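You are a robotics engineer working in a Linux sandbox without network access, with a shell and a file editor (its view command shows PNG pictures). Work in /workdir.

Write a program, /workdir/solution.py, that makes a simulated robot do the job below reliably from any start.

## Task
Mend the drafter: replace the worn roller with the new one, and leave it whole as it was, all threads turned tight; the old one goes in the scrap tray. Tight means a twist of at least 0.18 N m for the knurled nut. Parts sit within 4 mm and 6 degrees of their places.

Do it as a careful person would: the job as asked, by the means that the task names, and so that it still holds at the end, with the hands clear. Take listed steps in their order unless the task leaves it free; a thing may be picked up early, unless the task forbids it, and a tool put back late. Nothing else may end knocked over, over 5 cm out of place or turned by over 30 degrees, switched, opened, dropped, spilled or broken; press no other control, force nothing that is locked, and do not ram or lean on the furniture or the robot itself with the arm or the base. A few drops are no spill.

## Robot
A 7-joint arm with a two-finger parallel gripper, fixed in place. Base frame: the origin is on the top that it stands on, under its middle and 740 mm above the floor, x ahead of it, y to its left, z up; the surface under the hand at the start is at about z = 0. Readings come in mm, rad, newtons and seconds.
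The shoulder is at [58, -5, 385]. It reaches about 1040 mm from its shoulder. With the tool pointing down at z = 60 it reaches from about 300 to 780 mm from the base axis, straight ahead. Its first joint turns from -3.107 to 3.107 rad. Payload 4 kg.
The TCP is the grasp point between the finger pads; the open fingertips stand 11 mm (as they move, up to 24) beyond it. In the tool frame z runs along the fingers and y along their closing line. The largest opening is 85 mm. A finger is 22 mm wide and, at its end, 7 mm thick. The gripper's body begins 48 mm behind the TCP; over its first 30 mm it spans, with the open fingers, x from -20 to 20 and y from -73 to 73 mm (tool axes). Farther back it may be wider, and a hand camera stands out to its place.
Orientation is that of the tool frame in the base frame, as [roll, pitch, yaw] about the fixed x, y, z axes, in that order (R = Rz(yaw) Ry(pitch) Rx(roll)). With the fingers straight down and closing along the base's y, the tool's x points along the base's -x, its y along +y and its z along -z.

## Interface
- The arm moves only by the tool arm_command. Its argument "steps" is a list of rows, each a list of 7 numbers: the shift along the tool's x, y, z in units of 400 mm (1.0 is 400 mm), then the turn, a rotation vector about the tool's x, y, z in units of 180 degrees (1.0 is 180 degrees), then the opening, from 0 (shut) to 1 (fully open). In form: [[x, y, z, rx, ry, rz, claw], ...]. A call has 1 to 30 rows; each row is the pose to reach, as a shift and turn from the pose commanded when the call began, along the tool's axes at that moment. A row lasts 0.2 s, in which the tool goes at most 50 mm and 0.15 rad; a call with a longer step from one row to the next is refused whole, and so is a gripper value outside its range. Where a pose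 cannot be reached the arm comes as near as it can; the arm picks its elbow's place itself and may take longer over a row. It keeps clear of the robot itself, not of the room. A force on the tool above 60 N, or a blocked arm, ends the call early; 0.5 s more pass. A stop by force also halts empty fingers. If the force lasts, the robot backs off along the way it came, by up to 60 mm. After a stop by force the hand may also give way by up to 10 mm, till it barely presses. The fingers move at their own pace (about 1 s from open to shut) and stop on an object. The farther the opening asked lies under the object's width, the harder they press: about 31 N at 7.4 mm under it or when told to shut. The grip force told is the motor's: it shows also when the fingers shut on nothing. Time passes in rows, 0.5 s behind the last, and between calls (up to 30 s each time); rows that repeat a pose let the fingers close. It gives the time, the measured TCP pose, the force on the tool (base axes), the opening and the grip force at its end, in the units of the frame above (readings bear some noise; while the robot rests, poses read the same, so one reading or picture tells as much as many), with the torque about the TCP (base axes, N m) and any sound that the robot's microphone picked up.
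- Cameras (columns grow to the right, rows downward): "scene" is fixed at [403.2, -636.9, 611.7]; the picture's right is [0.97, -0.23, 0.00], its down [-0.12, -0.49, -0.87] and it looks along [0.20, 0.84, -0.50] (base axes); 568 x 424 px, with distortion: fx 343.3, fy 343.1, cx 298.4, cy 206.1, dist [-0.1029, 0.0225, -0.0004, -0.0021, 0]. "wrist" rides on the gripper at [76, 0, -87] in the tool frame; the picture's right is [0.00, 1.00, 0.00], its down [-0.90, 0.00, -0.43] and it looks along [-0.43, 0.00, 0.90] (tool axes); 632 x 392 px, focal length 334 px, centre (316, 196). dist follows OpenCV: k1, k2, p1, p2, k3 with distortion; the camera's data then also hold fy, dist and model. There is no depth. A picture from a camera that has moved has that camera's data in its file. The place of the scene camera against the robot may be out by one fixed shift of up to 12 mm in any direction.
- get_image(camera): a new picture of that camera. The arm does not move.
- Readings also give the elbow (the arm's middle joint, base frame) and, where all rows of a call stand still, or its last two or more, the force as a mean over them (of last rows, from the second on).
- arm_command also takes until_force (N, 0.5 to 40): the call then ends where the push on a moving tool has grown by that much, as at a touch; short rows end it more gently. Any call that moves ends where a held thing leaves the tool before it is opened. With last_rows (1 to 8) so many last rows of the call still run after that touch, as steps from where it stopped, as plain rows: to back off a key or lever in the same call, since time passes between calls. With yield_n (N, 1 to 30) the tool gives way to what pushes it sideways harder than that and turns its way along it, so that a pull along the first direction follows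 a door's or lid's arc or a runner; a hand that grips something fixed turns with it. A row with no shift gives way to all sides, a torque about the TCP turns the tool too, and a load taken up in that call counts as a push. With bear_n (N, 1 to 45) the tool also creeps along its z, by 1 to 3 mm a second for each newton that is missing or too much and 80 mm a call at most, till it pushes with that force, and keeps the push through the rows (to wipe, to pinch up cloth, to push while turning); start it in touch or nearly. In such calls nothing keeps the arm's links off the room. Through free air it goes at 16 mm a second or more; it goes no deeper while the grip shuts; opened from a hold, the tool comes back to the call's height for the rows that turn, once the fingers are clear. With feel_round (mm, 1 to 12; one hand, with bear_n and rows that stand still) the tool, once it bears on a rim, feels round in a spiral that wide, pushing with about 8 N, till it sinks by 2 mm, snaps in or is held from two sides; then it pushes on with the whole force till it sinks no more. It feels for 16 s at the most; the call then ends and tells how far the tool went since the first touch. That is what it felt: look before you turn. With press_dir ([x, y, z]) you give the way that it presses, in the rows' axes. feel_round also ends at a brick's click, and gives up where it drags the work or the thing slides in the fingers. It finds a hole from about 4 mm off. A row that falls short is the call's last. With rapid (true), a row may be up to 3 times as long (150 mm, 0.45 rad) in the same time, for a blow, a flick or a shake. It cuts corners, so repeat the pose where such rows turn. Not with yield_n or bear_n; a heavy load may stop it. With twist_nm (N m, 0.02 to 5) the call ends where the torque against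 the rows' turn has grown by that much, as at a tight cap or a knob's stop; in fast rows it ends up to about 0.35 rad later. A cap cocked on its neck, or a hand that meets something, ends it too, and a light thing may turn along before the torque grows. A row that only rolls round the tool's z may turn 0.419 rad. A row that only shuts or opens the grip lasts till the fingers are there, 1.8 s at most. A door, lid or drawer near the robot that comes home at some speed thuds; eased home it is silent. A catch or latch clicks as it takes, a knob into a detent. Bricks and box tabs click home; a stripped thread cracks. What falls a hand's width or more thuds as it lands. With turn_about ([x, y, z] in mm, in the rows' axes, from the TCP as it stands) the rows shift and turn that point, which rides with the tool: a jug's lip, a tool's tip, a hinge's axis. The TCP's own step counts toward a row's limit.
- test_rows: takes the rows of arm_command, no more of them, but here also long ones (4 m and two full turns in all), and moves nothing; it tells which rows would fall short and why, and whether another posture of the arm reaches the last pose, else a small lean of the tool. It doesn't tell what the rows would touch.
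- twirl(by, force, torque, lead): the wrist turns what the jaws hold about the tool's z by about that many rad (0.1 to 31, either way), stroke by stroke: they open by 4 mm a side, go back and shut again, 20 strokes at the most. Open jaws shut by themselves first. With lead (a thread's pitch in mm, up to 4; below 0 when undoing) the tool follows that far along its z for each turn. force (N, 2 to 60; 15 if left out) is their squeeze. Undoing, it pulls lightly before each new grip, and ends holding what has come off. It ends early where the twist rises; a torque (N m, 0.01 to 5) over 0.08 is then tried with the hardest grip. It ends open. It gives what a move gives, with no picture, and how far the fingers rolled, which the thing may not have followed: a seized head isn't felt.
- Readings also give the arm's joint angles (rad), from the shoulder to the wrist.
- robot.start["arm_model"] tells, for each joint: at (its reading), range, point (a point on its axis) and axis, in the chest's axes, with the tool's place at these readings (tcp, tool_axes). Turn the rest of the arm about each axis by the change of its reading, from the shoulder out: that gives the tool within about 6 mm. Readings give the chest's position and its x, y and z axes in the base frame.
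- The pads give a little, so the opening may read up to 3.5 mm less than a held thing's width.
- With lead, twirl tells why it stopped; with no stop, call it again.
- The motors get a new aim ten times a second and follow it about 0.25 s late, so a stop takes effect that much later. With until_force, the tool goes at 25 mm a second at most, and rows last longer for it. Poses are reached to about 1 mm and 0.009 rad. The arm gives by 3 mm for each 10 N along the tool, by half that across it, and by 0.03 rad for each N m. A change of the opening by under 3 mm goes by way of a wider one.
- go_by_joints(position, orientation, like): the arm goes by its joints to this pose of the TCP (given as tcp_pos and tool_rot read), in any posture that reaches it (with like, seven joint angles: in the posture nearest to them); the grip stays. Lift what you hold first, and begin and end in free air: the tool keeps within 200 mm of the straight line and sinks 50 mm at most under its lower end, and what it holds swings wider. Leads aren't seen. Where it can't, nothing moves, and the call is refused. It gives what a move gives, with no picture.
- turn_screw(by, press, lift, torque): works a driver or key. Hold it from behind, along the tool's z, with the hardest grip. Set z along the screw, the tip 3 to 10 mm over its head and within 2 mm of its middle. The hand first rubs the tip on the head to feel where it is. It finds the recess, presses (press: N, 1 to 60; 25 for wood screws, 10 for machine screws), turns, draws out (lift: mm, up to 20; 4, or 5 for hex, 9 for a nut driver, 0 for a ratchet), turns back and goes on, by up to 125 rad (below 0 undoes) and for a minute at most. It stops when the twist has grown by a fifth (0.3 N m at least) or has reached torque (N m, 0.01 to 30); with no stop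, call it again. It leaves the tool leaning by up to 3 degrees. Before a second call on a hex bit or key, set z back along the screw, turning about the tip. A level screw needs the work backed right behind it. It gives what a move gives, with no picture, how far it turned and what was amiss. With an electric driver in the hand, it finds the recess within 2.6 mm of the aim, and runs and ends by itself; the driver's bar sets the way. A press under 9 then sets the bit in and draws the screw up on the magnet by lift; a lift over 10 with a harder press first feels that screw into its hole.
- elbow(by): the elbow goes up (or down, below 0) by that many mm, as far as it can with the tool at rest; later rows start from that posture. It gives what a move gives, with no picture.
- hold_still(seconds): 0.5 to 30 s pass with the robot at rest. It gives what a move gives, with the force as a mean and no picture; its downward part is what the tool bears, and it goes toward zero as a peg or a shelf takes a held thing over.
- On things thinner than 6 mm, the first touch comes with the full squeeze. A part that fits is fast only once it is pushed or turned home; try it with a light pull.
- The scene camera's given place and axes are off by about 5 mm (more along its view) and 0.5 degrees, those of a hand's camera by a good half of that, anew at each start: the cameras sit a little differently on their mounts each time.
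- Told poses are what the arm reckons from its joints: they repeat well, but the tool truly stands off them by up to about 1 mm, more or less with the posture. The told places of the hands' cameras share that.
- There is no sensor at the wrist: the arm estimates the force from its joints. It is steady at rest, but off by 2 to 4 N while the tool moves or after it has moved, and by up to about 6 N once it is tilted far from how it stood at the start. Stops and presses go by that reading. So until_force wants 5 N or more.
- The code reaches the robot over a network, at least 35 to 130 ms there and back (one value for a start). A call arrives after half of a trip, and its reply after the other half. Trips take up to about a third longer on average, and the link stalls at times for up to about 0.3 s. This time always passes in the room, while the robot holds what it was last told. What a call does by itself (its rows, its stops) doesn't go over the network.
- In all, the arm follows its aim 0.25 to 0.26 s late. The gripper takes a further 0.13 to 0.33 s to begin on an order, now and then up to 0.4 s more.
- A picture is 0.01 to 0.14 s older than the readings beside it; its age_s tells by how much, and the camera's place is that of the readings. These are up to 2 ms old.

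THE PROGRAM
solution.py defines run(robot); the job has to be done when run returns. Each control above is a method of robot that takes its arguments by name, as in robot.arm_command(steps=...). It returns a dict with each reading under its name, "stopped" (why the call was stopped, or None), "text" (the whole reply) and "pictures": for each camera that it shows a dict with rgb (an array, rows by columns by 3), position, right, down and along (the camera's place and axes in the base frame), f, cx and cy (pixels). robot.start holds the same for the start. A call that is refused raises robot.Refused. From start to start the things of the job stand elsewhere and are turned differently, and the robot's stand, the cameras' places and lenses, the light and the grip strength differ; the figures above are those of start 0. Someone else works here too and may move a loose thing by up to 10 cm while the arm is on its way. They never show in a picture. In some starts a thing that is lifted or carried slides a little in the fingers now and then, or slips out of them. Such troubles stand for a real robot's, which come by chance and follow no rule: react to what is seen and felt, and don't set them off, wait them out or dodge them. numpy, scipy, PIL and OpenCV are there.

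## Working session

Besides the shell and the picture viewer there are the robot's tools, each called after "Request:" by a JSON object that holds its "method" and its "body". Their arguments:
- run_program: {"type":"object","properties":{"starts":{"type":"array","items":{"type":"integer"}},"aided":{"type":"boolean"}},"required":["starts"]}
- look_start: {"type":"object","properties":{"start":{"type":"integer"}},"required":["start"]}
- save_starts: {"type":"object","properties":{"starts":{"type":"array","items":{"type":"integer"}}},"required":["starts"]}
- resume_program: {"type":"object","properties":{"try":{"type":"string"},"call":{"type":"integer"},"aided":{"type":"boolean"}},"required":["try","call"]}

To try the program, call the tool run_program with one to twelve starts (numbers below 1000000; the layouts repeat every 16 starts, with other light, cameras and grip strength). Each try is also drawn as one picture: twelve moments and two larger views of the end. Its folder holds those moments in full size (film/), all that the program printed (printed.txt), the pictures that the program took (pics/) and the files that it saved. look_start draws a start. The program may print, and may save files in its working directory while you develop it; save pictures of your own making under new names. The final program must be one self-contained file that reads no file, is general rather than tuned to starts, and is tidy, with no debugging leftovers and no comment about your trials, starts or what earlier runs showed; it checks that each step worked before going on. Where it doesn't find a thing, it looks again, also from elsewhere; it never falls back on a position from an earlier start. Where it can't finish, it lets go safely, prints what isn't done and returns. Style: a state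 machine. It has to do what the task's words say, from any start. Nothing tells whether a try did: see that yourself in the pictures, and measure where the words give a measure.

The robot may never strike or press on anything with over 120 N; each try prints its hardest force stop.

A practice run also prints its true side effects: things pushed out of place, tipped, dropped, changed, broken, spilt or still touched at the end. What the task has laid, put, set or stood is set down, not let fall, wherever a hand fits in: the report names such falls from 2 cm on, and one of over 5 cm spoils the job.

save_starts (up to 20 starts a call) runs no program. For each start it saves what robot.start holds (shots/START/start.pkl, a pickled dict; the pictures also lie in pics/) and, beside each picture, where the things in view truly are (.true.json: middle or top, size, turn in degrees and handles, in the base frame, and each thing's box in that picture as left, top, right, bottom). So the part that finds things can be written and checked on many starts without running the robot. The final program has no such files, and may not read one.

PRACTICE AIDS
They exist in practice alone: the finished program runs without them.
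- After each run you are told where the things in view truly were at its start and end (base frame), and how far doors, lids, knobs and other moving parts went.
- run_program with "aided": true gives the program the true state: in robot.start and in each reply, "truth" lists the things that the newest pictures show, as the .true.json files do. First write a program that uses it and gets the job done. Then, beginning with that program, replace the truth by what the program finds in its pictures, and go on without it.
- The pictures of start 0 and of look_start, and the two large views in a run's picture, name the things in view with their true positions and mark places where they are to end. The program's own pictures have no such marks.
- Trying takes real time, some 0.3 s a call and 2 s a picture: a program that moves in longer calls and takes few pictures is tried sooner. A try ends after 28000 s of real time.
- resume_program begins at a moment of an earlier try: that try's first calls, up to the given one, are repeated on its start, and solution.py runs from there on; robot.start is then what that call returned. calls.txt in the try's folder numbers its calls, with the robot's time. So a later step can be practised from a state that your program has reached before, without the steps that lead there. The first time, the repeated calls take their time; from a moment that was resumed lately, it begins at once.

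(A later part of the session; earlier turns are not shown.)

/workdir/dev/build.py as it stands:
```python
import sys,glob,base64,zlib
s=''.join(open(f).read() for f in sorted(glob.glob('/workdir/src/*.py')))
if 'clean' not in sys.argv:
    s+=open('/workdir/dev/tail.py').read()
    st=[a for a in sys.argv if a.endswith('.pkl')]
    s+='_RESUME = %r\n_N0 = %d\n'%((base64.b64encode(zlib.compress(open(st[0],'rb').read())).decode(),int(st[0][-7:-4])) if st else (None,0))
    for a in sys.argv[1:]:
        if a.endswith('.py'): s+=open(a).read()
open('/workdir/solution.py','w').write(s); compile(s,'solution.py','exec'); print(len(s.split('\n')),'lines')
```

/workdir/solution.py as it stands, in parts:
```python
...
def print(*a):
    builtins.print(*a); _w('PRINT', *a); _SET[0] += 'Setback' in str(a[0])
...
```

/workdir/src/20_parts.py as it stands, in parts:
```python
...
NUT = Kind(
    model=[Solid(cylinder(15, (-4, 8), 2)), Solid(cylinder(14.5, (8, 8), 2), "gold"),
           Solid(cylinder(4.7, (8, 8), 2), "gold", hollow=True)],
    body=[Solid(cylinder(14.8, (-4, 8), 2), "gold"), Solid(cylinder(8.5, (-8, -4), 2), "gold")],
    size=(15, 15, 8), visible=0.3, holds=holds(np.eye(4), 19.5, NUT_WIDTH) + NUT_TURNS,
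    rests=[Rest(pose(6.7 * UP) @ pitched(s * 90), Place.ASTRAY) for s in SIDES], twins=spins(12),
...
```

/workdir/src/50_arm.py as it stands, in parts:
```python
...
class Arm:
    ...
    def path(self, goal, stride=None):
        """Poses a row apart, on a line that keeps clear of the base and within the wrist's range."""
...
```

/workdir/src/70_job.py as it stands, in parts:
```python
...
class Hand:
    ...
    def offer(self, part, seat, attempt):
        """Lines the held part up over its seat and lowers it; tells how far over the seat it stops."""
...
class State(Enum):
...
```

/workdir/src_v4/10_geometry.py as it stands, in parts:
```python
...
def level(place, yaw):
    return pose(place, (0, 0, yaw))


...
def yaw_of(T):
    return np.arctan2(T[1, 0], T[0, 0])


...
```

```bash
cd /workdir && cat src/70_job*
```

```text
# ---------------------------------------------------------------- handling parts

TIGHT = 0.25
STROKE = 2.85
STROKE_LEAD = PITCH * STROKE / (2 * np.pi)
PULL = 4.0

# Offsets (x, y, yaw) with which a part is offered to its seat on one try after another.
OFFERS = [(0, 0, 0), (0, 0, 0), (0, 0, 0), (1.5, 0, 0), (-1.5, 0, 0), (0, 1.5, 0), (0, -1.5, 0),
          (0, 0, 0.015), (0, 0, -0.015)]


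class Hand:
    """Takes parts up, turns nuts and sets parts down."""

    def __init__(self, arm, bench, eye):
        self.arm, self.bench, self.eye = arm, bench, eye
        self.tried = []

    # -- taking

    @staticmethod
    def marks(tool, width):
        """Where the fingertips and the camera are, seen from above."""
        return apply(tool, [(0, s * (width / 2 + 11), 24) for s in SIDES] + [(90, 0, -90)])[:, :2]

    def choose_grasp(self, part):
        """The easiest twin and hold that keep the hand away from where it has failed before."""
        bench, kind = self.bench, part.kind
        square = part.place is Place.SEATED or (part.place is Place.PARKED and kind is not NEW_ROLLER)
        options = [(twin, hold) for twin in kind.twins for hold in kind.holds
                   if not square or hold.tool[2, 2] < -0.999]

        def cost(option):
            twin, hold = option
            tool, opening = part.T @ twin @ hold.tool, hold.width + JAW_PLAY
            total = hold.cost + bench.effort(tool, opening, part)
            if kind is BAR and square:
                total += bench.effort(bench.stand @ part.seat @ twin @ hold.tool, opening, part)
            marks = self.marks(tool, hold.width)
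            return total + sum(5 * np.exp(-((marks - mark) ** 2).sum(axis=1) / 300).sum() for mark in self.tried)

        twin, hold = easiest(options, cost)
        self.tried.extend(self.marks(part.T @ twin @ hold.tool, hold.width))
        return twin, hold

    def reach_for(self, part):
        """Puts the open fingers round the part and tells how they stand to it."""
        arm, (twin, hold) = self.arm, self.choose_grasp(part)

        def short_of(distance):
            return backed(part.T @ twin @ hold.tool, distance)

        arm.opening = hold.width + JAW_PLAY
        self.bench.travel(short_of(40), max(TRAVEL_HEIGHT, short_of(40)[2, 3]))
        self.eye.sight(part)
        if part.place is Place.ASTRAY:
            arm.feel(short_of(36))
        else:
            arm.move(short_of(36))
        self.eye.sight(part)
        if arm.feel(short_of(30)) or arm.feel(short_of(0)):
            if arm.tool[2, 3] - short_of(0)[2, 3] > 4:
                raise Setback(f"something is in the way of the fingers at the {part.name}")
            arm.move(backed(arm.tool, 1))
        return twin, hold

    def take(self, part):
        if self.bench.held is part:
            return
        twin, hold = self.reach_for(part)
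        if part.kind is BAR:  # it is to go back the same way round
            part.T, part.seat = part.T @ twin, part.seat @ twin
        grip = inv(hold.tool)
        grip[[0, 2], 3] = (inv(self.arm.tool) @ part.T)[[0, 2], 3]
        self.close_on(part, grip, hold.width)

    def close_on(self, part, grip, width):
        """Grips the part and lifts it free."""
        arm, bench = self.arm, self.bench
        arm.set_jaws(0)
        if abs(arm.width - width) > WIDTH_PLAY:
            raise Setback(f"the fingers missed the {part.name}")
        bench.held, bench.grip, bench.grip_width = part, grip, width
        if part.place is not Place.ASTRAY:
            part.place = Place.HELD
        if arm.feel(raised(arm.tool, part.kind.entry + 3), 16):
            raise Setback(f"the {part.name} is caught")
        self.tried.clear()

    # -- setting down

    def tool_for(self, target):
        return target @ inv(self.bench.grip)

    def effort(self, target):
        return self.bench.effort(self.tool_for(target), self.bench.grip_width + JAW_PLAY)

    def choose_rest(self, part):
        """The easiest spot and way to lay the held part down, counting the next grasp if it needs one."""
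        bench, kind = self.bench, part.kind
        spots = [(0.0, bench.parking(part) if part.spot is None else part.spot)]
        if not bench.held_upright:
            spots += bench.bare_places(part, 48)
        rests = [Rest(np.eye(4), Place.PARKED)] + kind.rests
        grasps = [hold._replace(tool=spin @ hold.tool) for spin in spins(2) for hold in kind.holds]

        def cost(option):
            total, _, (T, place) = option
            total += self.effort(T)
            if total < np.inf and place is not Place.PARKED:
                total += 10 + min(hold.cost + bench.effort(T @ hold.tool, hold.width + JAW_PLAY, part)
                                  for hold in grasps)
            return total

        return easiest([(cramp, spot, Rest(spot @ twin @ T, place))
                        for cramp, spot in spots for T, place in rests for twin in kind.twins], cost)[1:]

    def lower(self, target):
        """Lowers the held part till it touches; tells how far over the target that is."""
        if not self.arm.feel(raised(self.tool_for(target), -10)):
            raise Setback(f"the {self.bench.held.name} met nothing to rest on")
        return (self.arm.tool @ self.bench.grip)[2, 3] - target[2, 3]

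    def offer(self, part, seat, attempt):
        """Lines the held part up over its seat and lowers it; tells how far over the seat it stops."""
        bench, entry = self.bench, part.kind.entry
        x, y, yaw = OFFERS[attempt % len(OFFERS)]
        seat = seat @ level((x, y, 0), yaw)
        bench.carry(raised(self.tool_for(bench.stand @ seat), entry + 22))
        for height in (entry + 13, entry + 8):
            view = self.eye.look()
            self.eye.check_grip(view)
            self.eye.check_stand(view)
            self.arm.move(raised(self.tool_for(bench.stand @ seat), height))
        self.arm.move(raised(self.tool_for(bench.stand @ seat), entry + 4))
        return self.lower(bench.stand @ seat)

    def release(self, place, T):
        """Lets go of the held part at this pose, backs off and checks that it stays."""
        bench, part = self.bench, self.bench.held
        bench.held, part.place, part.T = None, place, T
        bench.set_stand(bench.stand)
        self.let_go(bench.grip_width)
        if place is not Place.LOST:
            self.eye.sight(part)

    def let_go(self, width):
        self.arm.set_jaws(width + JAW_PLAY)
        self.arm.move(backed(self.arm.tool, 30))
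        self.arm.rise_to(TRAVEL_HEIGHT)

    def recover(self):
        """After a setback: notes a lost part, lets go of a caught one and gets the hand clear."""
        arm, bench, part = self.arm, self.bench, self.bench.held
        arm.set_jaws(arm.opening)
        if part and abs(arm.width - bench.grip_width) < WIDTH_PLAY:
            rise = bench.clear_height(arm.tool) - arm.tool[2, 3]
            if rise < 2 or not arm.feel(raised(arm.tool, min(rise, part.kind.entry + 3)), 16):
                return
        elif part and arm.width > 5:  # it hangs by another edge
            arm.feel(raised(arm.tool, -arm.tool[2, 3]))
        if part:
            bench.held, part.place, part.T = None, Place.LOST, arm.tool @ bench.grip
        if arm.opening == 0:
            arm.set_jaws(min(max(arm.width, 14) + JAW_PLAY, FULL_OPENING))
        arm.rise_to(TRAVEL_HEIGHT)

    def abandon(self):
        """Sets the held part down on whatever is under it."""
        self.arm.feel(raised(self.arm.tool, -self.arm.tool[2, 3]))
        self.bench.held = None
        self.let_go(self.bench.grip_width)

    # -- turning nuts

    def stroke_middle(self, nut):
        """The roll about which the hand has most room to turn a nut."""
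        place = (self.bench.stand @ nut.seat @ NUT.holds[0].tool)[:3, 3]
        sweep = np.linspace(-STROKE / 2, STROKE / 2, 9)
        return easiest(np.arange(-1.2, 1.3, 0.2), lambda middle: sum(
            self.bench.effort(tool_pose(place, middle + turn), NUT_WIDTH + JAW_PLAY, nut) for turn in sweep))

    def regrip(self, nut, roll):
        """Opens the fingers round a nut on its stud, goes back to this roll and grips it again."""
        arm = self.arm
        if arm.opening == 0:
            arm.set_jaws(NUT_WIDTH + JAW_PLAY)
        back = roll - arm.roll
        for part in np.full(2, back / 2) if abs(back) > 3 else [back]:
            if arm.spin(part):
                raise Setback("the open fingers ran into something")
        arm.move(tool_pose((nut.T @ NUT.holds[0].tool)[:3, 3], roll))
        arm.set_jaws(0)
        if abs(arm.width - NUT_WIDTH) > WIDTH_PLAY:
            raise Setback(f"the fingers missed the {nut.name}")

    def comes_off(self, angle):
        """Turns the gripped nut under a light pull and tells whether it came up with the hand."""
        height = self.arm.tool[2, 3]
        self.arm.spin(angle, PULL)
        return self.arm.tool[2, 3] - height > 0.55 * PULL

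    def strain(self):
        """Turns the gripped nut on in small steps. If it stands fast, so that its corners force the
        fingers apart, tells the twist that this took."""
        widths, twists = [self.arm.width], []
        for _ in range(22):
            self.arm.spin(-0.045)
            widths.append(self.arm.width)
            twists.append(self.arm.reading["moment"][2])
            if widths[-1] - min(widths) > 0.5 and max(twists[-4:]) > TIGHT:
                return max(twists[-4:])
        return None


# ---------------------------------------------------------------- the job

class State(Enum):
    SURVEY = "survey the bench"
    FIND = "find"
    UNSCREW = "unscrew"
    PARK = "set aside"
    SCRAP = "scrap"
    SEAT = "fit"
    START = "start the thread of"
    TIGHTEN = "tighten"
    INSPECT = "inspect the work"
    DONE = "done"


class Job:
    """The state machine. The next state follows from where the parts are, so any step can be redone."""

    MAX_TRIES = 12

    def __init__(self, robot):
        self.arm = Arm(robot)
        self.bench = Bench(self.arm)
        self.eye = Eye(robot, self.arm, self.bench)
        self.hand = Hand(self.arm, self.bench, self.eye)
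        self.worn = self.bar = None
        self.rollers, self.nuts = [], []
        self.inspected = False
        self.tries = Counter()

    def next_step(self):
        if not self.rollers:
            return State.SURVEY, None
        for part in self.bench.parts:
            if part.place is Place.LOST:
                return State.FIND, part
        missing = [roller for roller in self.rollers if roller.place is not Place.SEATED]
        for part in self.nuts + [self.bar] if missing else []:
            if part.place is not Place.PARKED:
                return State.UNSCREW if part.kind is NUT and part.place is Place.SEATED else State.PARK, part
        if self.worn.place is not Place.SCRAPPED:
            return State.SCRAP, self.worn
        for part in missing + [self.bar] + self.nuts:
            if part.place is Place.ASTRAY:
                return State.PARK, part
            if part.place is not Place.SEATED:
                return State.START if part.kind is NUT else State.SEAT, part
        for nut in self.nuts:
            if not nut.tight:
                return State.TIGHTEN, nut
        return State.DONE if self.inspected else State.INSPECT, None

    def run(self):
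        while True:
            step = state, part = self.next_step()
            task = f"{state.value} the {part.name}" if part else state.value
            if state is State.DONE:
                print("Done: the new roller is in, both nuts are tight and the worn roller is in the tray.")
                return
            if self.tries[step] >= self.MAX_TRIES:
                self.give_up(task)
                return
            if not self.attempt(task, getattr(self, state.name.lower()), part):
                self.recover()
                if self.bench.held and self.tries[step] % 2:  # a fresh grip may help
                    self.bench.held.place = Place.ASTRAY
            self.tries[step] += 1

    @staticmethod
    def attempt(task, action, *arguments):
        try:
            action(*arguments)
        except (Setback, ValueError, cv2.error) as setback:
            print(f"Setback ({task}): {setback}")
            return False
        return True

    def recover(self):
        for _ in range(3):
            if self.attempt("get clear", self.hand.recover):
                return

    def give_up(self, task):
        if self.bench.held and not self.attempt("put down", self.park, self.bench.held):
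            self.recover()
        if self.bench.held:
            self.attempt("put down", self.hand.abandon)
        self.attempt("get clear", self.arm.rise_to, SAFE_HEIGHT)
        print(f"Not done: could not {task}, nor do the steps after it.")
        for part in self.bench.parts:
            print(f"The {part.name} is {part.place.value}.")

    # -- states

    def survey(self, _):
        bench, eye = self.bench, self.eye
        views = eye.survey()
        self.worn = next(part for part in bench.parts if part.kind is WORN_ROLLER)
        self.bar, *self.nuts = bench.parts[-3:]
        bench.tray = eye.spot_tray(views, bench.stand)
        if bench.tray is None:
            eye.find_tray()
        new = Part("new roller", NEW_ROLLER, self.worn.seat)
        new.T = eye.spot([eye.alone(view, new, NEW_ROLLER.body) for view in views], NEW_ROLLER.model,
                         NEW_ROLLER.size[2] + 3, NEW_ROLLER.lying, bench.stand)
        new.place = Place.LOST if new.T is None else Place.PARKED
        bench.parts.append(new)
        for part in [self.bar] + self.nuts:
            part.spot = bench.parking(part)
        self.rollers = [part for part in bench.parts if part.kind is NEW_ROLLER]

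    def find(self, part):
        if not self.eye.find(part):
            self.tries[State.FIND, part] += 2  # a whole search in vain counts threefold
            raise Setback(f"the {part.name} is nowhere to be seen")
        print(f"The {part.name} is {part.place.value}.")

    def unscrew(self, nut):
        arm, bench, hand = self.arm, self.bench, self.hand
        hand.reach_for(nut)
        nut.tight = False
        first = hand.stroke_middle(nut) - STROKE / 2
        for _ in range(16):
            hand.regrip(nut, first)
            grip = pose((0, 0, arm.tool[2, 3] - (bench.stand @ nut.seat)[2, 3] - THREAD)) @ DOWN
            if nut.lift < THREAD / 2:
                arm.spin(STROKE)
            elif hand.comes_off(STROKE):
                hand.close_on(nut, grip, NUT_WIDTH)
                return
            bench.set_lift(nut, nut.lift + STROKE_LEAD)
        raise Setback("the nut did not come off")

    def park(self, part):
        """Lays a part on the bench; one that has fallen over is turned a step toward upright."""
        bench, hand = self.bench, self.hand
        hand.take(part)
        part.spot, (target, place) = hand.choose_rest(part)
        bench.carry(hand.tool_for(target))
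        if bench.held_upright:
            self.eye.check_grip(self.eye.look())
        if hand.lower(target) > 10:
            bench.spurned += [apply(part.spot, solid.points) for solid in part.kind.body]
            part.spot = None
            raise Setback("the bench is not clear there")
        if place is Place.PARKED and not bench.held_upright:
            place = Place.LOST  # a fresh look has to tell whether it is the right way up now
        hand.release(place, target)

    def scrap(self, worn):
        bench, hand = self.bench, self.hand
        hand.take(worn)
        floors = [pose((0, y, TRAY_FLOOR + worn.kind.size[2])) @ twin
                  for y in (0, -16, 16) for twin in worn.kind.twins]
        floor = easiest(floors, lambda floor: hand.effort(bench.tray @ floor))
        bench.carry(raised(hand.tool_for(bench.tray @ floor), 110))
        self.eye.check_tray()
        self.arm.move(raised(hand.tool_for(bench.tray @ floor), 45))
        if hand.lower(bench.tray @ floor) > 14:
            self.eye.find_tray()
            raise Setback("the roller did not get down to the tray's floor")
        hand.release(Place.SCRAPPED, bench.tray @ floor)

    def seat(self, part):
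        bench, hand = self.bench, self.hand
        hand.take(part)
        seats = [part.seat] if part.kind is BAR else [part.seat @ twin for twin in part.kind.twins]
        seat = easiest(seats, lambda seat: hand.effort(bench.stand @ seat))
        gap = hand.offer(part, seat, self.tries[State.SEAT, part])
        if gap > 3.5:
            raise Setback(f"it stopped {gap:.0f} mm over its seat")
        hand.release(Place.SEATED, bench.stand @ seat)

    def start(self, nut):
        """Sets the nut on its stud and gives it half a turn, so that it holds by itself."""
        arm, bench, hand = self.arm, self.bench, self.hand
        hand.take(nut)
        stud = bench.stand @ nut.seat
        yaw = azimuth(stud[:3, 3]) - np.pi + hand.stroke_middle(nut) + STROKE / 2
        miss = hand.offer(nut, nut.seat @ level((0, 0, 0), yaw - yaw_of(stud)), self.tries[State.START, nut]) - NUT.entry
        bench.grip = pose((0, 0, miss)) @ bench.grip
        if abs(miss) > 2.5:
            raise Setback(f"the nut sits {miss:.0f} mm off its height in the fingers")
        arm.spin(-STROKE, -2.0, 0.14, turn_about=bench.grip[:3, 3].tolist())
        arm.rows([pose((0, 0, -1.5))])
        if hand.comes_off(0.0) or arm.width < NUT_WIDTH - WIDTH_PLAY:
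            raise Setback("the thread did not take")
        arm.rows([pose((0, 0, PULL))])
        nut.lift = THREAD - STROKE_LEAD
        hand.release(Place.SEATED, stud)

    def tighten(self, nut):
        arm, bench, hand = self.arm, self.bench, self.hand
        hand.reach_for(nut)
        first, twist = hand.stroke_middle(nut) + STROKE / 2, None
        for _ in range(16):
            hand.regrip(nut, first)
            resists = arm.spin(-STROKE, -1.0, 0.41 if nut.lift > 2 * STROKE_LEAD else 0.11, twist_nm=0.3)
            bench.set_lift(nut, nut.lift - STROKE_LEAD * (first - arm.roll) / STROKE)
            if resists or nut.lift == 0:
                hand.regrip(nut, first)
                twist = hand.strain()
                if twist:
                    break
        hand.let_go(NUT_WIDTH)
        self.eye.sight(nut)
        if not twist or nut.lift > 2.5:
            self.unscrew(nut)
            raise Setback("the nut did not run down and get tight")
        print(f"The {nut.name} bore a twist of {twist:.2f} N m.")
        nut.tight = True

    def inspect(self, _):
        bench, eye = self.bench, self.eye
        eye.find_tray()
        if not bench.in_tray(self.worn):
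            self.worn.place = Place.LOST
            raise Setback("the tray is not under the worn roller")
        if not any(eye.shows(view, self.worn) for view in eye.look_closely(self.worn.T[:3, 3])):
            self.worn.place = Place.LOST
            raise Setback("the worn roller is not where it was laid")
        views = list(eye.look_around(bench.stand[:3, 3]))
        bench.set_stand(Fit(views, bench.seated(), bench.stand, STANDING).T)
        for part in self.rollers + [self.bar] + self.nuts:
            if not any(eye.shows(view, part) for view in views):
                part.place = Place.LOST
                raise Setback(f"the {part.name} is not in its place")
        self.inspected = True


def run(robot):
    Job(robot).run()
```

```bash
cd /workdir && python3 dev/build.py clean && awk 'length>120{print FILENAME": "FNR": "length}' src/*.py; python3 - <<'E'
import ast,re,collections
s=open('/workdir/solution.py').read()
t=ast.parse(s)
names=[]
for n in ast.walk(t):
    if isinstance(n,(ast.FunctionDef,ast.ClassDef)): names.append(n.name)
for n in t.body:
    if isinstance(n,ast.Assign):
        for x in n.targets:
            for y in ast.walk(x):
                if isinstance(y,ast.Name): names.append(y.id)
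    if isinstance(n,(ast.Import,ast.ImportFrom)):
        for a in n.names: names.append((a.asname or a.name).split('.')[0])
for n in sorted(set(names)):
    c=len(re.findall(r'\b'+n+r'\b',s))
    if c<2: print('unused?',n)
E
python3 -m pyflakes solution.py 2>&1 | head; python3 dev/build.py
```

```text
1662 lines
src/70_job.py: 398: 121
python3.13: No module named pyflakes
1758 lines
```

```bash
cd /workdir && cp -r src src_v5 && python3 - <<'E'
import sys; sys.path.insert(0,'dev')
p='src/70_job.py'
s=open(p).read()
old="""        miss = hand.offer(nut, nut.seat @ level((0, 0, 0), yaw - yaw_of(stud)), self.tries[State.START, nut]) - NUT.entry
"""
new="""        seat = nut.seat @ level((0, 0, 0), yaw - yaw_of(stud))
        miss = hand.offer(nut, seat, self.tries[State.START, nut]) - NUT.entry
"""
assert old in s
open(p,'w').write(s.replace(old,new))
E
python3 dev/build.py
```

```text
1759 lines
```

Request:
{"method": "run_program", "body": {"starts": [100,101,102,103,104,105,106,107,108,109,110,111]}}

```text
start 100: the program ran to its end; ended at 938 s after 515 calls; force stops 0; side effects: none; picture: runs/022_start100/film.png
truly, at the start (base frame, mm): drafter stand middle [557.0, 171.0, 49.0], turned 14.0 degrees; roller middle [509.0, 159.0, 62.0], turned 14.0 degrees; roller middle [223.0, 187.0, 20.0], turned -125.0 degrees; roller middle [606.0, 183.0, 62.0], turned 14.0 degrees; weighting arm middle [557.0, 171.0, 80.0], turned 14.0 degrees; knurled nut middle [466.0, 148.0, 98.0], turned 14.0 degrees; knurled nut middle [649.0, 194.0, 98.0], turned 14.0 degrees; worn roller middle [557.0, 171.0, 62.0], turned 14.0 degrees; draft scrap top [814.0, 134.0, 4.0], turned -14.0 degrees; spare roller board middle [296.0, 138.0, 17.0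], turned 9.0 degrees; drafter leaflet middle [548.0, 409.0, 133.0], turned 5.0 degrees
truly, at the end (base frame, mm): drafter stand middle [557.0, 171.0, 49.0], turned 14.0 degrees; roller middle [509.0, 159.0, 62.0], turned 14.0 degrees; roller middle [558.0, 172.0, 62.0], turned -166.0 degrees; roller middle [606.0, 183.0, 62.0], turned 14.0 degrees; weighting arm middle [557.0, 170.0, 80.0], turned 14.0 degrees; knurled nut middle [466.0, 148.0, 98.0], turned 179.0 degrees; knurled nut middle [648.0, 194.0, 98.0], turned -117.0 degrees; worn roller middle [796.0, 139.0, 18.0], turned -14.0 degrees; draft scrap top [814.0, 134.0, 4.0], turned -14.0 degrees; drafter leaflet middle [548.0, 409.0, 133.0], turned 5.0 degrees; spare roller board middle [293.0, 134.0, 17.0], turned 10.0 degrees
Setback (fit the new roller): something is in the way of the fingers at the new roller
Setback (fit the new roller): something is in the way of the fingers at the new roller
The near nut bore a twist of 0.57 N m.
The far nut bore a twist of 0.60 N m.
Done: the new roller is in, both nuts are tight and the worn roller is in the tray.

start 101: the program ran to its end; ended at 1000 s after 545 calls; force stops 0; side effects: none; picture: runs/022_start101/film.png
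truly, at the start (base frame, mm): drafter stand middle [120.0, 553.0, 49.0], turned 60.0 degrees; roller middle [96.0, 509.0, 62.0], turned 60.0 degrees; roller middle [51.0, 309.0, 23.0], turned -117.0 degrees; roller middle [145.0, 596.0, 62.0], turned 60.0 degrees; weighting arm middle [120.0, 553.0, 80.0], turned 60.0 degrees; knurled nut middle [74.0, 471.0, 98.0], turned 60.0 degrees; knurled nut middle [167.0, 634.0, 98.0], turned 60.0 degrees; worn roller middle [120.0, 553.0, 62.0], turned 60.0 degrees; draft scrap top [68.0, 831.0, 4.0], turned 111.0 degrees; drafter leaflet middle [-245.0, 534.0, 133.0], turned 91.0 degrees
truly, at the end (base frame, mm): drafter stand middle [120.0, 553.0, 49.0], turned 60.0 degrees; roller middle [96.0, 509.0, 62.0], turned 60.0 degrees; roller middle [120.0, 553.0, 62.0], turned -119.0 degrees; roller middle [145.0, 596.0, 62.0], turned 60.0 degrees; weighting arm middle [120.0, 553.0, 80.0], turned 60.0 degrees; knurled nut middle [74.0, 471.0, 98.0], turned -119.0 degrees; knurled nut middle [167.0, 634.0, 98.0], turned -73.0 degrees; worn roller middle [75.0, 817.0, 18.0], turned -69.0 degrees; draft scrap top [68.0, 833.0, 4.0], turned 111.0 degrees; spare roller board middle [19.0, 328.0, 17.0], turned 103.0 degrees
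The near nut bore a twist of 0.45 N m.
The far nut bore a twist of 0.50 N m.
Done: the new roller is in, both nuts are tight and the worn roller is in the tray.

start 102: the program ran to its end; ended at 1297 s after 741 calls; force stops 0; side effects: none; picture: runs/022_start102/film.png
truly, at the start (base frame, mm): drafter stand middle [567.0, 143.0, 49.0], turned -20.0 degrees; roller middle [520.0, 160.0, 62.0], turned -20.0 degrees; roller middle [415.0, 54.0, 14.0], turned -15.0 degrees; roller middle [614.0, 126.0, 62.0], turned -20.0 degrees; weighting arm middle [567.0, 143.0, 80.0], turned -20.0 degrees; knurled nut middle [479.0, 175.0, 98.0], turned -20.0 degrees; knurled nut middle [656.0, 111.0, 98.0], turned -20.0 degrees; worn roller middle [567.0, 143.0, 62.0], turned -20.0 degrees; draft scrap top [804.0, 127.0, 4.0], turned -6.0 degrees; drafter leaflet middle [552.0, 409.0, 133.0], turned 2.0 degrees; spare roller board middle [307.0, 152.0, 17.0], turned -19.0 degrees
truly, at the end (base frame, mm): drafter stand middle [567.0, 143.0, 49.0], turned -20.0 degrees; roller middle [520.0, 160.0, 62.0], turned -20.0 degrees; roller middle [568.0, 143.0, 62.0], turned -20.0 degrees; roller middle [614.0, 126.0, 62.0], turned -20.0 degrees; weighting arm middle [568.0, 144.0, 80.0], turned -20.0 degrees; knurled nut middle [479.0, 175.0, 98.0], turned -125.0 degrees; knurled nut middle [656.0, 111.0, 98.0], turned 54.0 degrees; worn roller middle [788.0, 126.0, 18.0], turned -6.0 degrees; draft scrap top [804.0, 127.0, 4.0], turned -6.0 degrees; drafter leaflet middle [552.0, 409.0, 133.0], turned 2.0 degrees; spare roller board middle [307.0, 152.0, 17.0], turned -19.0 degrees
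Setback (set aside the near nut): the near nut is not where it should be
The near nut is lying or held awkwardly.
Setback (set aside the near nut): the near nut is not where it should be
The near nut is lying or held awkwardly.
Setback (set aside the near nut): the near nut is not where it should be
The near nut is lying or held awkwardly.
Setback (set aside the weighting arm): a move ended early: stopped in row 7: the held thing left the tool; the commanded pose is now the measured one
The weighting arm is in its place on the stand.
Setback (start the thread of the near nut): the fingers missed the near nut
Setback (start the thread of the near nut): the near nut is not where it should be
The near nut is lying or held awkwardly.
Setback (set aside the near nut): the near nut is not between the fingers
The near nut is lying or held awkwardly.
Setback (set aside the near nut): the near nut is not where it should be
The near nut is lying or held awkwardly.
Setback (set aside the near nut): the near nut is not where it should be
The near nut is lying or held awkwardly.
The near nut bore a twist of 0.62 N m.
The far nut bore a twist of 0.54 N m.
Done: the new roller is in, both nuts are tight and the worn roller is in the tray.

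start 103: the program ran to its end; ended at 872 s after 507 calls; force stops 0; side effects: none; picture: runs/022_start103/film.png
truly, at the start (base frame, mm): drafter stand middle [480.0, 148.0, 49.0], turned 27.0 degrees; roller middle [435.0, 125.0, 62.0], turned 27.0 degrees; roller middle [310.0, 187.0, 14.0], turned 180.0 degrees; roller middle [525.0, 170.0, 62.0], turned 27.0 degrees; weighting arm middle [480.0, 148.0, 80.0], turned 27.0 degrees; knurled nut middle [396.0, 105.0, 98.0], turned 27.0 degrees; knurled nut middle [564.0, 190.0, 98.0], turned 27.0 degrees; worn roller middle [480.0, 148.0, 62.0], turned 27.0 degrees; draft scrap top [749.0, 143.0, 4.0], turned 24.0 degrees; drafter leaflet middle [490.0, 412.0, 133.0], turned -2.0 degrees
truly, at the end (base frame, mm): drafter stand middle [480.0, 147.0, 49.0], turned 27.0 degrees; roller middle [435.0, 125.0, 62.0], turned 27.0 degrees; roller middle [480.0, 147.0, 62.0], turned -154.0 degrees; roller middle [525.0, 170.0, 62.0], turned 27.0 degrees; weighting arm middle [481.0, 147.0, 80.0], turned 27.0 degrees; knurled nut middle [396.0, 105.0, 98.0], turned 119.0 degrees; knurled nut middle [564.0, 190.0, 98.0], turned -86.0 degrees; worn roller middle [751.0, 139.0, 18.0], turned 23.0 degrees; draft scrap top [750.0, 143.0, 4.0], turned 24.0 degrees; drafter leaflet middle [490.0, 412.0, 133.0], turned -2.0 degrees
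The near nut bore a twist of 0.46 N m.
The far nut bore a twist of 0.37 N m.
Done: the new roller is in, both nuts are tight and the worn roller is in the tray.

start 104: the program ran to its end; ended at 872 s after 488 calls; force stops 0; side effects: none; picture: runs/022_start104/film.png
truly, at the start (base frame, mm): drafter stand middle [315.0, 399.0, 49.0], turned 34.0 degrees; roller middle [273.0, 371.0, 62.0], turned 34.0 degrees; roller middle [108.0, 434.0, 18.0], turned 140.0 degrees; roller middle [356.0, 427.0, 62.0], turned 34.0 degrees; weighting arm middle [315.0, 399.0, 80.0], turned 34.0 degrees; knurled nut middle [237.0, 346.0, 98.0], turned 34.0 degrees; knurled nut middle [393.0, 451.0, 98.0], turned 34.0 degrees; worn roller middle [315.0, 399.0, 62.0], turned 34.0 degrees; draft scrap top [486.0, 631.0, 4.0], turned -134.0 degrees; spare roller board middle [88.0, 326.0, 17.0], turned 56.0 degrees
truly, at the end (base frame, mm): drafter stand middle [315.0, 399.0, 49.0], turned 34.0 degrees; roller middle [274.0, 371.0, 62.0], turned 34.0 degrees; roller middle [315.0, 398.0, 62.0], turned -146.0 degrees; roller middle [357.0, 427.0, 62.0], turned 34.0 degrees; weighting arm middle [316.0, 399.0, 80.0], turned 34.0 degrees; knurled nut middle [237.0, 346.0, 98.0], turned 145.0 degrees; knurled nut middle [393.0, 451.0, 98.0], turned -98.0 degrees; worn roller middle [479.0, 619.0, 18.0], turned 46.0 degrees; draft scrap top [487.0, 632.0, 4.0], turned -134.0 degrees; spare roller board middle [88.0, 326.0, 17.0], turned 56.0 degrees
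The near nut bore a twist of 0.53 N m.
The far nut bore a twist of 0.47 N m.
Done: the new roller is in, both nuts are tight and the worn roller is in the tray.

start 105: the program ran to its end; ended at 943 s after 519 calls; force stops 0; side effects: none; picture: runs/022_start105/film.png
truly, at the start (base frame, mm): drafter stand middle [544.0, 97.0, 49.0], turned -38.0 degrees; roller middle [505.0, 127.0, 62.0], turned -38.0 degrees; roller middle [295.0, 227.0, 20.0], turned -159.0 degrees; roller middle [584.0, 66.0, 62.0], turned -38.0 degrees; weighting arm middle [544.0, 97.0, 80.0], turned -38.0 degrees; knurled nut middle [471.0, 155.0, 98.0], turned -38.0 degrees; knurled nut middle [618.0, 38.0, 98.0], turned -38.0 degrees; worn roller middle [544.0, 97.0, 62.0], turned -38.0 degrees; draft scrap top [799.0, 148.0, 4.0], turned 2.0 degrees; spare roller board middle [262.0, 134.0, 17.0], turned -4.0 degrees; drafter leaflet middle [485.0, 432.0, 133.0], turned 3.0 degrees
truly, at the end (base frame, mm): drafter stand middle [545.0, 96.0, 49.0], turned -38.0 degrees; roller middle [505.0, 127.0, 62.0], turned -38.0 degrees; roller middle [544.0, 97.0, 62.0], turned 142.0 degrees; roller middle [584.0, 66.0, 62.0], turned -38.0 degrees; weighting arm middle [544.0, 97.0, 80.0], turned -38.0 degrees; knurled nut middle [471.0, 155.0, 98.0], turned 61.0 degrees; knurled nut middle [618.0, 38.0, 98.0], turned -131.0 degrees; worn roller middle [785.0, 148.0, 18.0], turned 2.0 degrees; draft scrap top [800.0, 148.0, 4.0], turned 2.0 degrees; spare roller board middle [262.0, 134.0, 17.0], turned -4.0 degrees
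The near nut bore a twist of 0.54 N m.
The far nut bore a twist of 0.58 N m.
Done: the new roller is in, both nuts are tight and the worn roller is in the tray.

start 106: the program ran to its end; ended at 968 s after 561 calls; force stops 0; side effects: none; picture: runs/022_start106/film.png
truly, at the start (base frame, mm): drafter stand middle [74.0, -568.0, 49.0], turned -72.0 degrees; roller middle [58.0, -521.0, 62.0], turned -72.0 degrees; roller middle [123.0, -271.0, 23.0], turned -179.0 degrees; roller middle [90.0, -616.0, 62.0], turned -72.0 degrees; weighting arm middle [74.0, -568.0, 80.0], turned -72.0 degrees; knurled nut middle [45.0, -479.0, 98.0], turned -72.0 degrees; knurled nut middle [104.0, -657.0, 98.0], turned -72.0 degrees; worn roller middle [74.0, -568.0, 62.0], turned -72.0 degrees; draft scrap top [172.0, -820.0, 4.0], turned -61.0 degrees; spare roller board middle [165.0, -292.0, 17.0], turned -87.0 degrees
truly, at the end (base frame, mm): drafter stand middle [75.0, -568.0, 49.0], turned -71.0 degrees; roller middle [59.0, -521.0, 62.0], turned -71.0 degrees; roller middle [75.0, -569.0, 62.0], turned 109.0 degrees; roller middle [91.0, -615.0, 62.0], turned -71.0 degrees; weighting arm middle [75.0, -568.0, 80.0], turned -71.0 degrees; knurled nut middle [45.0, -479.0, 98.0], turned 158.0 degrees; knurled nut middle [105.0, -657.0, 98.0], turned 139.0 degrees; worn roller middle [165.0, -808.0, 18.0], turned -62.0 degrees; draft scrap top [172.0, -820.0, 4.0], turned -61.0 degrees; spare roller board middle [162.0, -292.0, 17.0], turned -87.0 degrees
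Setback (fit the new roller): something is in the way of the fingers at the new roller
Setback (fit the new roller): something is in the way of the fingers at the new roller
The near nut bore a twist of 0.70 N m.
The far nut bore a twist of 0.66 N m.
Done: the new roller is in, both nuts are tight and the worn roller is in the tray.

start 107: the program ran to its end; ended at 957 s after 524 calls; force stops 0; side effects: none; picture: runs/022_start107/film.png
truly, at the start (base frame, mm): drafter stand middle [546.0, 109.0, 49.0], turned -55.0 degrees; roller middle [517.0, 150.0, 62.0], turned -55.0 degrees; roller middle [304.0, 213.0, 20.0], turned 76.0 degrees; roller middle [574.0, 68.0, 62.0], turned -55.0 degrees; weighting arm middle [546.0, 109.0, 80.0], turned -55.0 degrees; knurled nut middle [492.0, 186.0, 98.0], turned -55.0 degrees; knurled nut middle [599.0, 32.0, 98.0], turned -55.0 degrees; worn roller middle [546.0, 109.0, 62.0], turned -55.0 degrees; draft scrap top [776.0, 95.0, 4.0], turned 18.0 degrees; drafter leaflet middle [492.0, 404.0, 133.0], turned 10.0 degrees; spare roller board middle [240.0, 133.0, 17.0], turned 2.0 degrees
truly, at the end (base frame, mm): drafter stand middle [545.0, 109.0, 49.0], turned -55.0 degrees; roller middle [516.0, 150.0, 62.0], turned -55.0 degrees; roller middle [546.0, 110.0, 62.0], turned 125.0 degrees; roller middle [573.0, 68.0, 62.0], turned -55.0 degrees; weighting arm middle [544.0, 109.0, 80.0], turned -55.0 degrees; knurled nut middle [491.0, 186.0, 98.0], turned 67.0 degrees; knurled nut middle [599.0, 32.0, 98.0], turned 164.0 degrees; worn roller middle [760.0, 88.0, 18.0], turned -162.0 degrees; draft scrap top [777.0, 95.0, 4.0], turned 18.0 degrees; drafter leaflet middle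 [492.0, 404.0, 133.0], turned 10.0 degrees
The near nut bore a twist of 0.36 N m.
The far nut bore a twist of 0.36 N m.
Done: the new roller is in, both nuts are tight and the worn roller is in the tray.

start 108: the program ran to its end; ended at 1038 s after 602 calls; force stops 0; side effects: none; picture: runs/022_start108/film.png
truly, at the start (base frame, mm): drafter stand middle [550.0, 110.0, 49.0], turned -4.0 degrees; roller middle [500.0, 114.0, 62.0], turned -4.0 degrees; roller middle [310.0, 49.0, 23.0], turned 99.0 degrees; roller middle [599.0, 107.0, 62.0], turned -4.0 degrees; weighting arm middle [550.0, 110.0, 80.0], turned -4.0 degrees; knurled nut middle [456.0, 117.0, 98.0], turned -4.0 degrees; knurled nut middle [643.0, 104.0, 98.0], turned -4.0 degrees; worn roller middle [550.0, 110.0, 62.0], turned -4.0 degrees; draft scrap top [822.0, 123.0, 4.0], turned -2.0 degrees; spare roller board middle [307.0, 132.0, 17.0], turned -16.0 degrees; drafter leaflet middle [553.0, 404.0, 133.0], turned 9.0 degrees; scrap tray middle [822.0, 123.0, 16.0], turned -2.0 degrees
truly, at the end (base frame, mm): drafter stand middle [550.0, 110.0, 49.0], turned -4.0 degrees; roller middle [500.0, 114.0, 62.0], turned -4.0 degrees; roller middle [550.0, 111.0, 62.0], turned 176.0 degrees; roller middle [600.0, 107.0, 62.0], turned -4.0 degrees; weighting arm middle [550.0, 111.0, 80.0], turned -4.0 degrees; knurled nut middle [456.0, 117.0, 98.0], turned 176.0 degrees; knurled nut middle [644.0, 104.0, 98.0], turned -113.0 degrees; worn roller middle [805.0, 124.0, 18.0], turned -2.0 degrees; draft scrap top [822.0, 123.0, 4.0], turned -2.0 degrees; spare roller board middle [307.0, 132.0, 17.0], turned -16.0 degrees; drafter leaflet middle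 [553.0, 404.0, 133.0], turned 9.0 degrees
Setback (fit the new roller): something is in the way of the fingers at the new roller
Setback (fit the weighting arm): the weighting arm is not where it should be
The weighting arm is lying or held awkwardly.
The near nut bore a twist of 0.67 N m.
The far nut bore a twist of 0.62 N m.
Done: the new roller is in, both nuts are tight and the worn roller is in the tray.

start 109: the program ran to its end; ended at 911 s after 515 calls; force stops 0; side effects: none; picture: runs/022_start109/film.png
truly, at the start (base frame, mm): drafter stand middle [590.0, -14.0, 49.0], turned -20.0 degrees; roller middle [543.0, 3.0, 62.0], turned -20.0 degrees; roller middle [359.0, -46.0, 20.0], turned 27.0 degrees; roller middle [637.0, -30.0, 62.0], turned -20.0 degrees; weighting arm middle [590.0, -14.0, 80.0], turned -20.0 degrees; knurled nut middle [502.0, 18.0, 98.0], turned -20.0 degrees; knurled nut middle [679.0, -45.0, 98.0], turned -20.0 degrees; worn roller middle [590.0, -14.0, 62.0], turned -20.0 degrees; draft scrap top [846.0, 28.0, 4.0], turned 0.0 degrees; drafter leaflet middle [562.0, 307.0, 133.0], turned 7.0 degrees; spare roller board middle [298.0, 34.0, 17.0], turned 5.0 degrees; scrap tray middle [846.0, 28.0, 16.0], turned 0.0 degrees
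truly, at the end (base frame, mm): drafter stand middle [590.0, -14.0, 49.0], turned -20.0 degrees; roller middle [543.0, 3.0, 62.0], turned -20.0 degrees; roller middle [590.0, -13.0, 62.0], turned 160.0 degrees; roller middle [637.0, -30.0, 62.0], turned -20.0 degrees; weighting arm middle [591.0, -13.0, 80.0], turned -20.0 degrees; knurled nut middle [502.0, 18.0, 98.0], turned 168.0 degrees; knurled nut middle [679.0, -45.0, 98.0], turned -168.0 degrees; worn roller middle [827.0, 26.0, 18.0], turned 0.0 degrees; draft scrap top [846.0, 28.0, 4.0], turned 0.0 degrees; drafter leaflet middle [562.0, 307.0, 133.0], turned 7.0 degrees
The near nut bore a twist of 0.68 N m.
The far nut bore a twist of 0.52 N m.
Done: the new roller is in, both nuts are tight and the worn roller is in the tray.

start 110: the program ran to its end; ended at 884 s after 495 calls; force stops 0; side effects: none; picture: runs/022_start110/film.png
truly, at the start (base frame, mm): drafter stand middle [501.0, 34.0, 49.0], turned 38.0 degrees; roller middle [462.0, 3.0, 62.0], turned 38.0 degrees; roller middle [311.0, 68.0, 14.0], turned -168.0 degrees; roller middle [540.0, 65.0, 62.0], turned 38.0 degrees; weighting arm middle [501.0, 34.0, 80.0], turned 38.0 degrees; knurled nut middle [427.0, -24.0, 98.0], turned 38.0 degrees; knurled nut middle [575.0, 92.0, 98.0], turned 38.0 degrees; worn roller middle [501.0, 34.0, 62.0], turned 38.0 degrees; draft scrap top [752.0, 126.0, 4.0], turned -8.0 degrees
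truly, at the end (base frame, mm): drafter stand middle [501.0, 34.0, 49.0], turned 38.0 degrees; roller middle [462.0, 3.0, 62.0], turned 38.0 degrees; roller middle [501.0, 33.0, 62.0], turned 38.0 degrees; roller middle [540.0, 65.0, 62.0], turned 38.0 degrees; weighting arm middle [502.0, 34.0, 80.0], turned 39.0 degrees; knurled nut middle [427.0, -24.0, 98.0], turned 129.0 degrees; knurled nut middle [575.0, 92.0, 98.0], turned -163.0 degrees; worn roller middle [737.0, 128.0, 18.0], turned 171.0 degrees; draft scrap top [753.0, 126.0, 4.0], turned -9.0 degrees; spare roller board middle [242.0, 80.0, 16.0], turned 13.0 degrees
Setback (fit the new roller): something is in the way of the fingers at the new roller
The near nut bore a twist of 0.70 N m.
The far nut bore a twist of 0.68 N m.
Done: the new roller is in, both nuts are tight and the worn roller is in the tray.

start 111: the program ran to its end; ended at 895 s after 508 calls; force stops 0; side effects: none; picture: runs/022_start111/film.png
truly, at the start (base frame, mm): drafter stand middle [598.0, 129.0, 49.0], turned -19.0 degrees; roller middle [551.0, 145.0, 62.0], turned -19.0 degrees; roller middle [327.0, 230.0, 20.0], turned 82.0 degrees; roller middle [645.0, 113.0, 62.0], turned -19.0 degrees; weighting arm middle [598.0, 129.0, 80.0], turned -19.0 degrees; knurled nut middle [509.0, 160.0, 98.0], turned -19.0 degrees; knurled nut middle [687.0, 99.0, 98.0], turned -19.0 degrees; worn roller middle [598.0, 129.0, 62.0], turned -19.0 degrees; draft scrap top [841.0, 147.0, 4.0], turned 9.0 degrees; drafter leaflet middle [562.0, 428.0, 133.0], turned -3.0 degrees; spare roller board middle [325.0, 144.0, 17.0], turned -24.0 degrees
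truly, at the end (base frame, mm): drafter stand middle [598.0, 129.0, 49.0], turned -19.0 degrees; roller middle [551.0, 145.0, 62.0], turned -19.0 degrees; roller middle [599.0, 130.0, 62.0], turned -19.0 degrees; roller middle [645.0, 113.0, 62.0], turned -19.0 degrees; weighting arm middle [598.0, 130.0, 80.0], turned -19.0 degrees; knurled nut middle [509.0, 160.0, 98.0], turned 51.0 degrees; knurled nut middle [687.0, 99.0, 98.0], turned -147.0 degrees; worn roller middle [826.0, 145.0, 18.0], turned 8.0 degrees; draft scrap top [842.0, 147.0, 4.0], turned 9.0 degrees; drafter leaflet middle [562.0, 428.0, 133.0], turned -3.0 degrees; spare roller board middle [325.0, 144.0, 17.0], turned -24.0 degrees
Setback (fit the new roller): something is in the way of the fingers at the new roller
Setback (fit the new roller): something is in the way of the fingers at the new roller
The near nut bore a twist of 0.62 N m.
The far nut bore a twist of 0.64 N m.
Done: the new roller is in, both nuts are tight and the worn roller is in the tray.
```

```bash
cd /workdir && grep -n "=====\|PRINT" runs/022_start102/dbg.txt | cut -c1-170; cat dev/ctx.py
```

```text
1:===== SURVEY None call 0
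38:===== UNSCREW near nut call 16
116:===== PARK near nut call 84
137:PRINT Setback (set aside the near nut): the near nut is not where it should be
139:===== FIND near nut call 97
157:PRINT The near nut is lying or held awkwardly.
158:===== PARK near nut call 110
163:PRINT Setback (set aside the near nut): the near nut is not where it should be
165:===== FIND near nut call 113
183:PRINT The near nut is lying or held awkwardly.
184:===== PARK near nut call 126
215:PRINT Setback (set aside the near nut): the near nut is not where it should be
217:===== FIND near nut call 144
235:PRINT The near nut is lying or held awkwardly.
236:===== PARK near nut call 157
269:===== UNSCREW far nut call 175
348:===== PARK far nut call 244
368:===== PARK weighting arm call 254
385:PRINT Setback (set aside the weighting arm): a move ended early: stopped in row 7: the held thing left the tool; the commanded pose is now the measured one
389:===== FIND weighting arm call 266
407:PRINT The weighting arm is in its place on the stand.
408:===== PARK weighting arm call 279
441:===== SCRAP worn roller call 295
471:===== SEAT new roller call 312
515:===== SEAT weighting arm call 332
559:===== START near nut call 352
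576:PRINT Setback (start the thread of the near nut): the fingers missed the near nut
580:===== START near nut call 364
586:PRINT Setback (start the thread of the near nut): the near nut is not where it should be
588:===== FIND near nut call 367
608:PRINT The near nut is lying or held awkwardly.
609:===== PARK near nut call 382
626:PRINT Setback (set aside the near nut): the near nut is not between the fingers
630:===== FIND near nut call 396
648:PRINT The near nut is lying or held awkwardly.
649:===== PARK near nut call 409
681:PRINT Setback (set aside the near nut): the near nut is not where it should be
683:===== FIND near nut call 428
701:PRINT The near nut is lying or held awkwardly.
702:===== PARK near nut call 441
707:PRINT Setback (set aside the near nut): the near nut is not where it should be
709:===== FIND near nut call 444
727:PRINT The near nut is lying or held awkwardly.
728:===== PARK near nut call 457
762:===== START near nut call 476
815:===== START far nut call 504
865:===== TIGHTEN near nut call 529
979:PRINT The near nut bore a twist of 0.62 N m.
980:===== TIGHTEN far nut call 629
1094:PRINT The far nut bore a twist of 0.54 N m.
1095:===== INSPECT None call 729
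1122:===== DONE None call 741
1123:PRINT Done: the new roller is in, both nuts are tight and the worn roller is in the tray.
import sys,re
run,pat=sys.argv[1],sys.argv[2]; b=int(sys.argv[3]) if len(sys.argv)>3 else 8; a=int(sys.argv[4]) if len(sys.argv)>4 else 0; nth=int(sys.argv[5]) if len(sys.argv)>5 else 0
L=open(f'/workdir/runs/{run}/dbg.txt').read().split('\n'); I=[i for i,l in enumerate(L) if re.search(pat,l)]
i=I[nth]; print('##',run)
for l in L[max(0,i-b):i+a+1]:
    l=l.replace('arm_c ','').replace(', ',',').replace('the force on the tool changed by as','force').replace('np.float64','')
    print(re.sub(r' +',' ',l)[:165])
```

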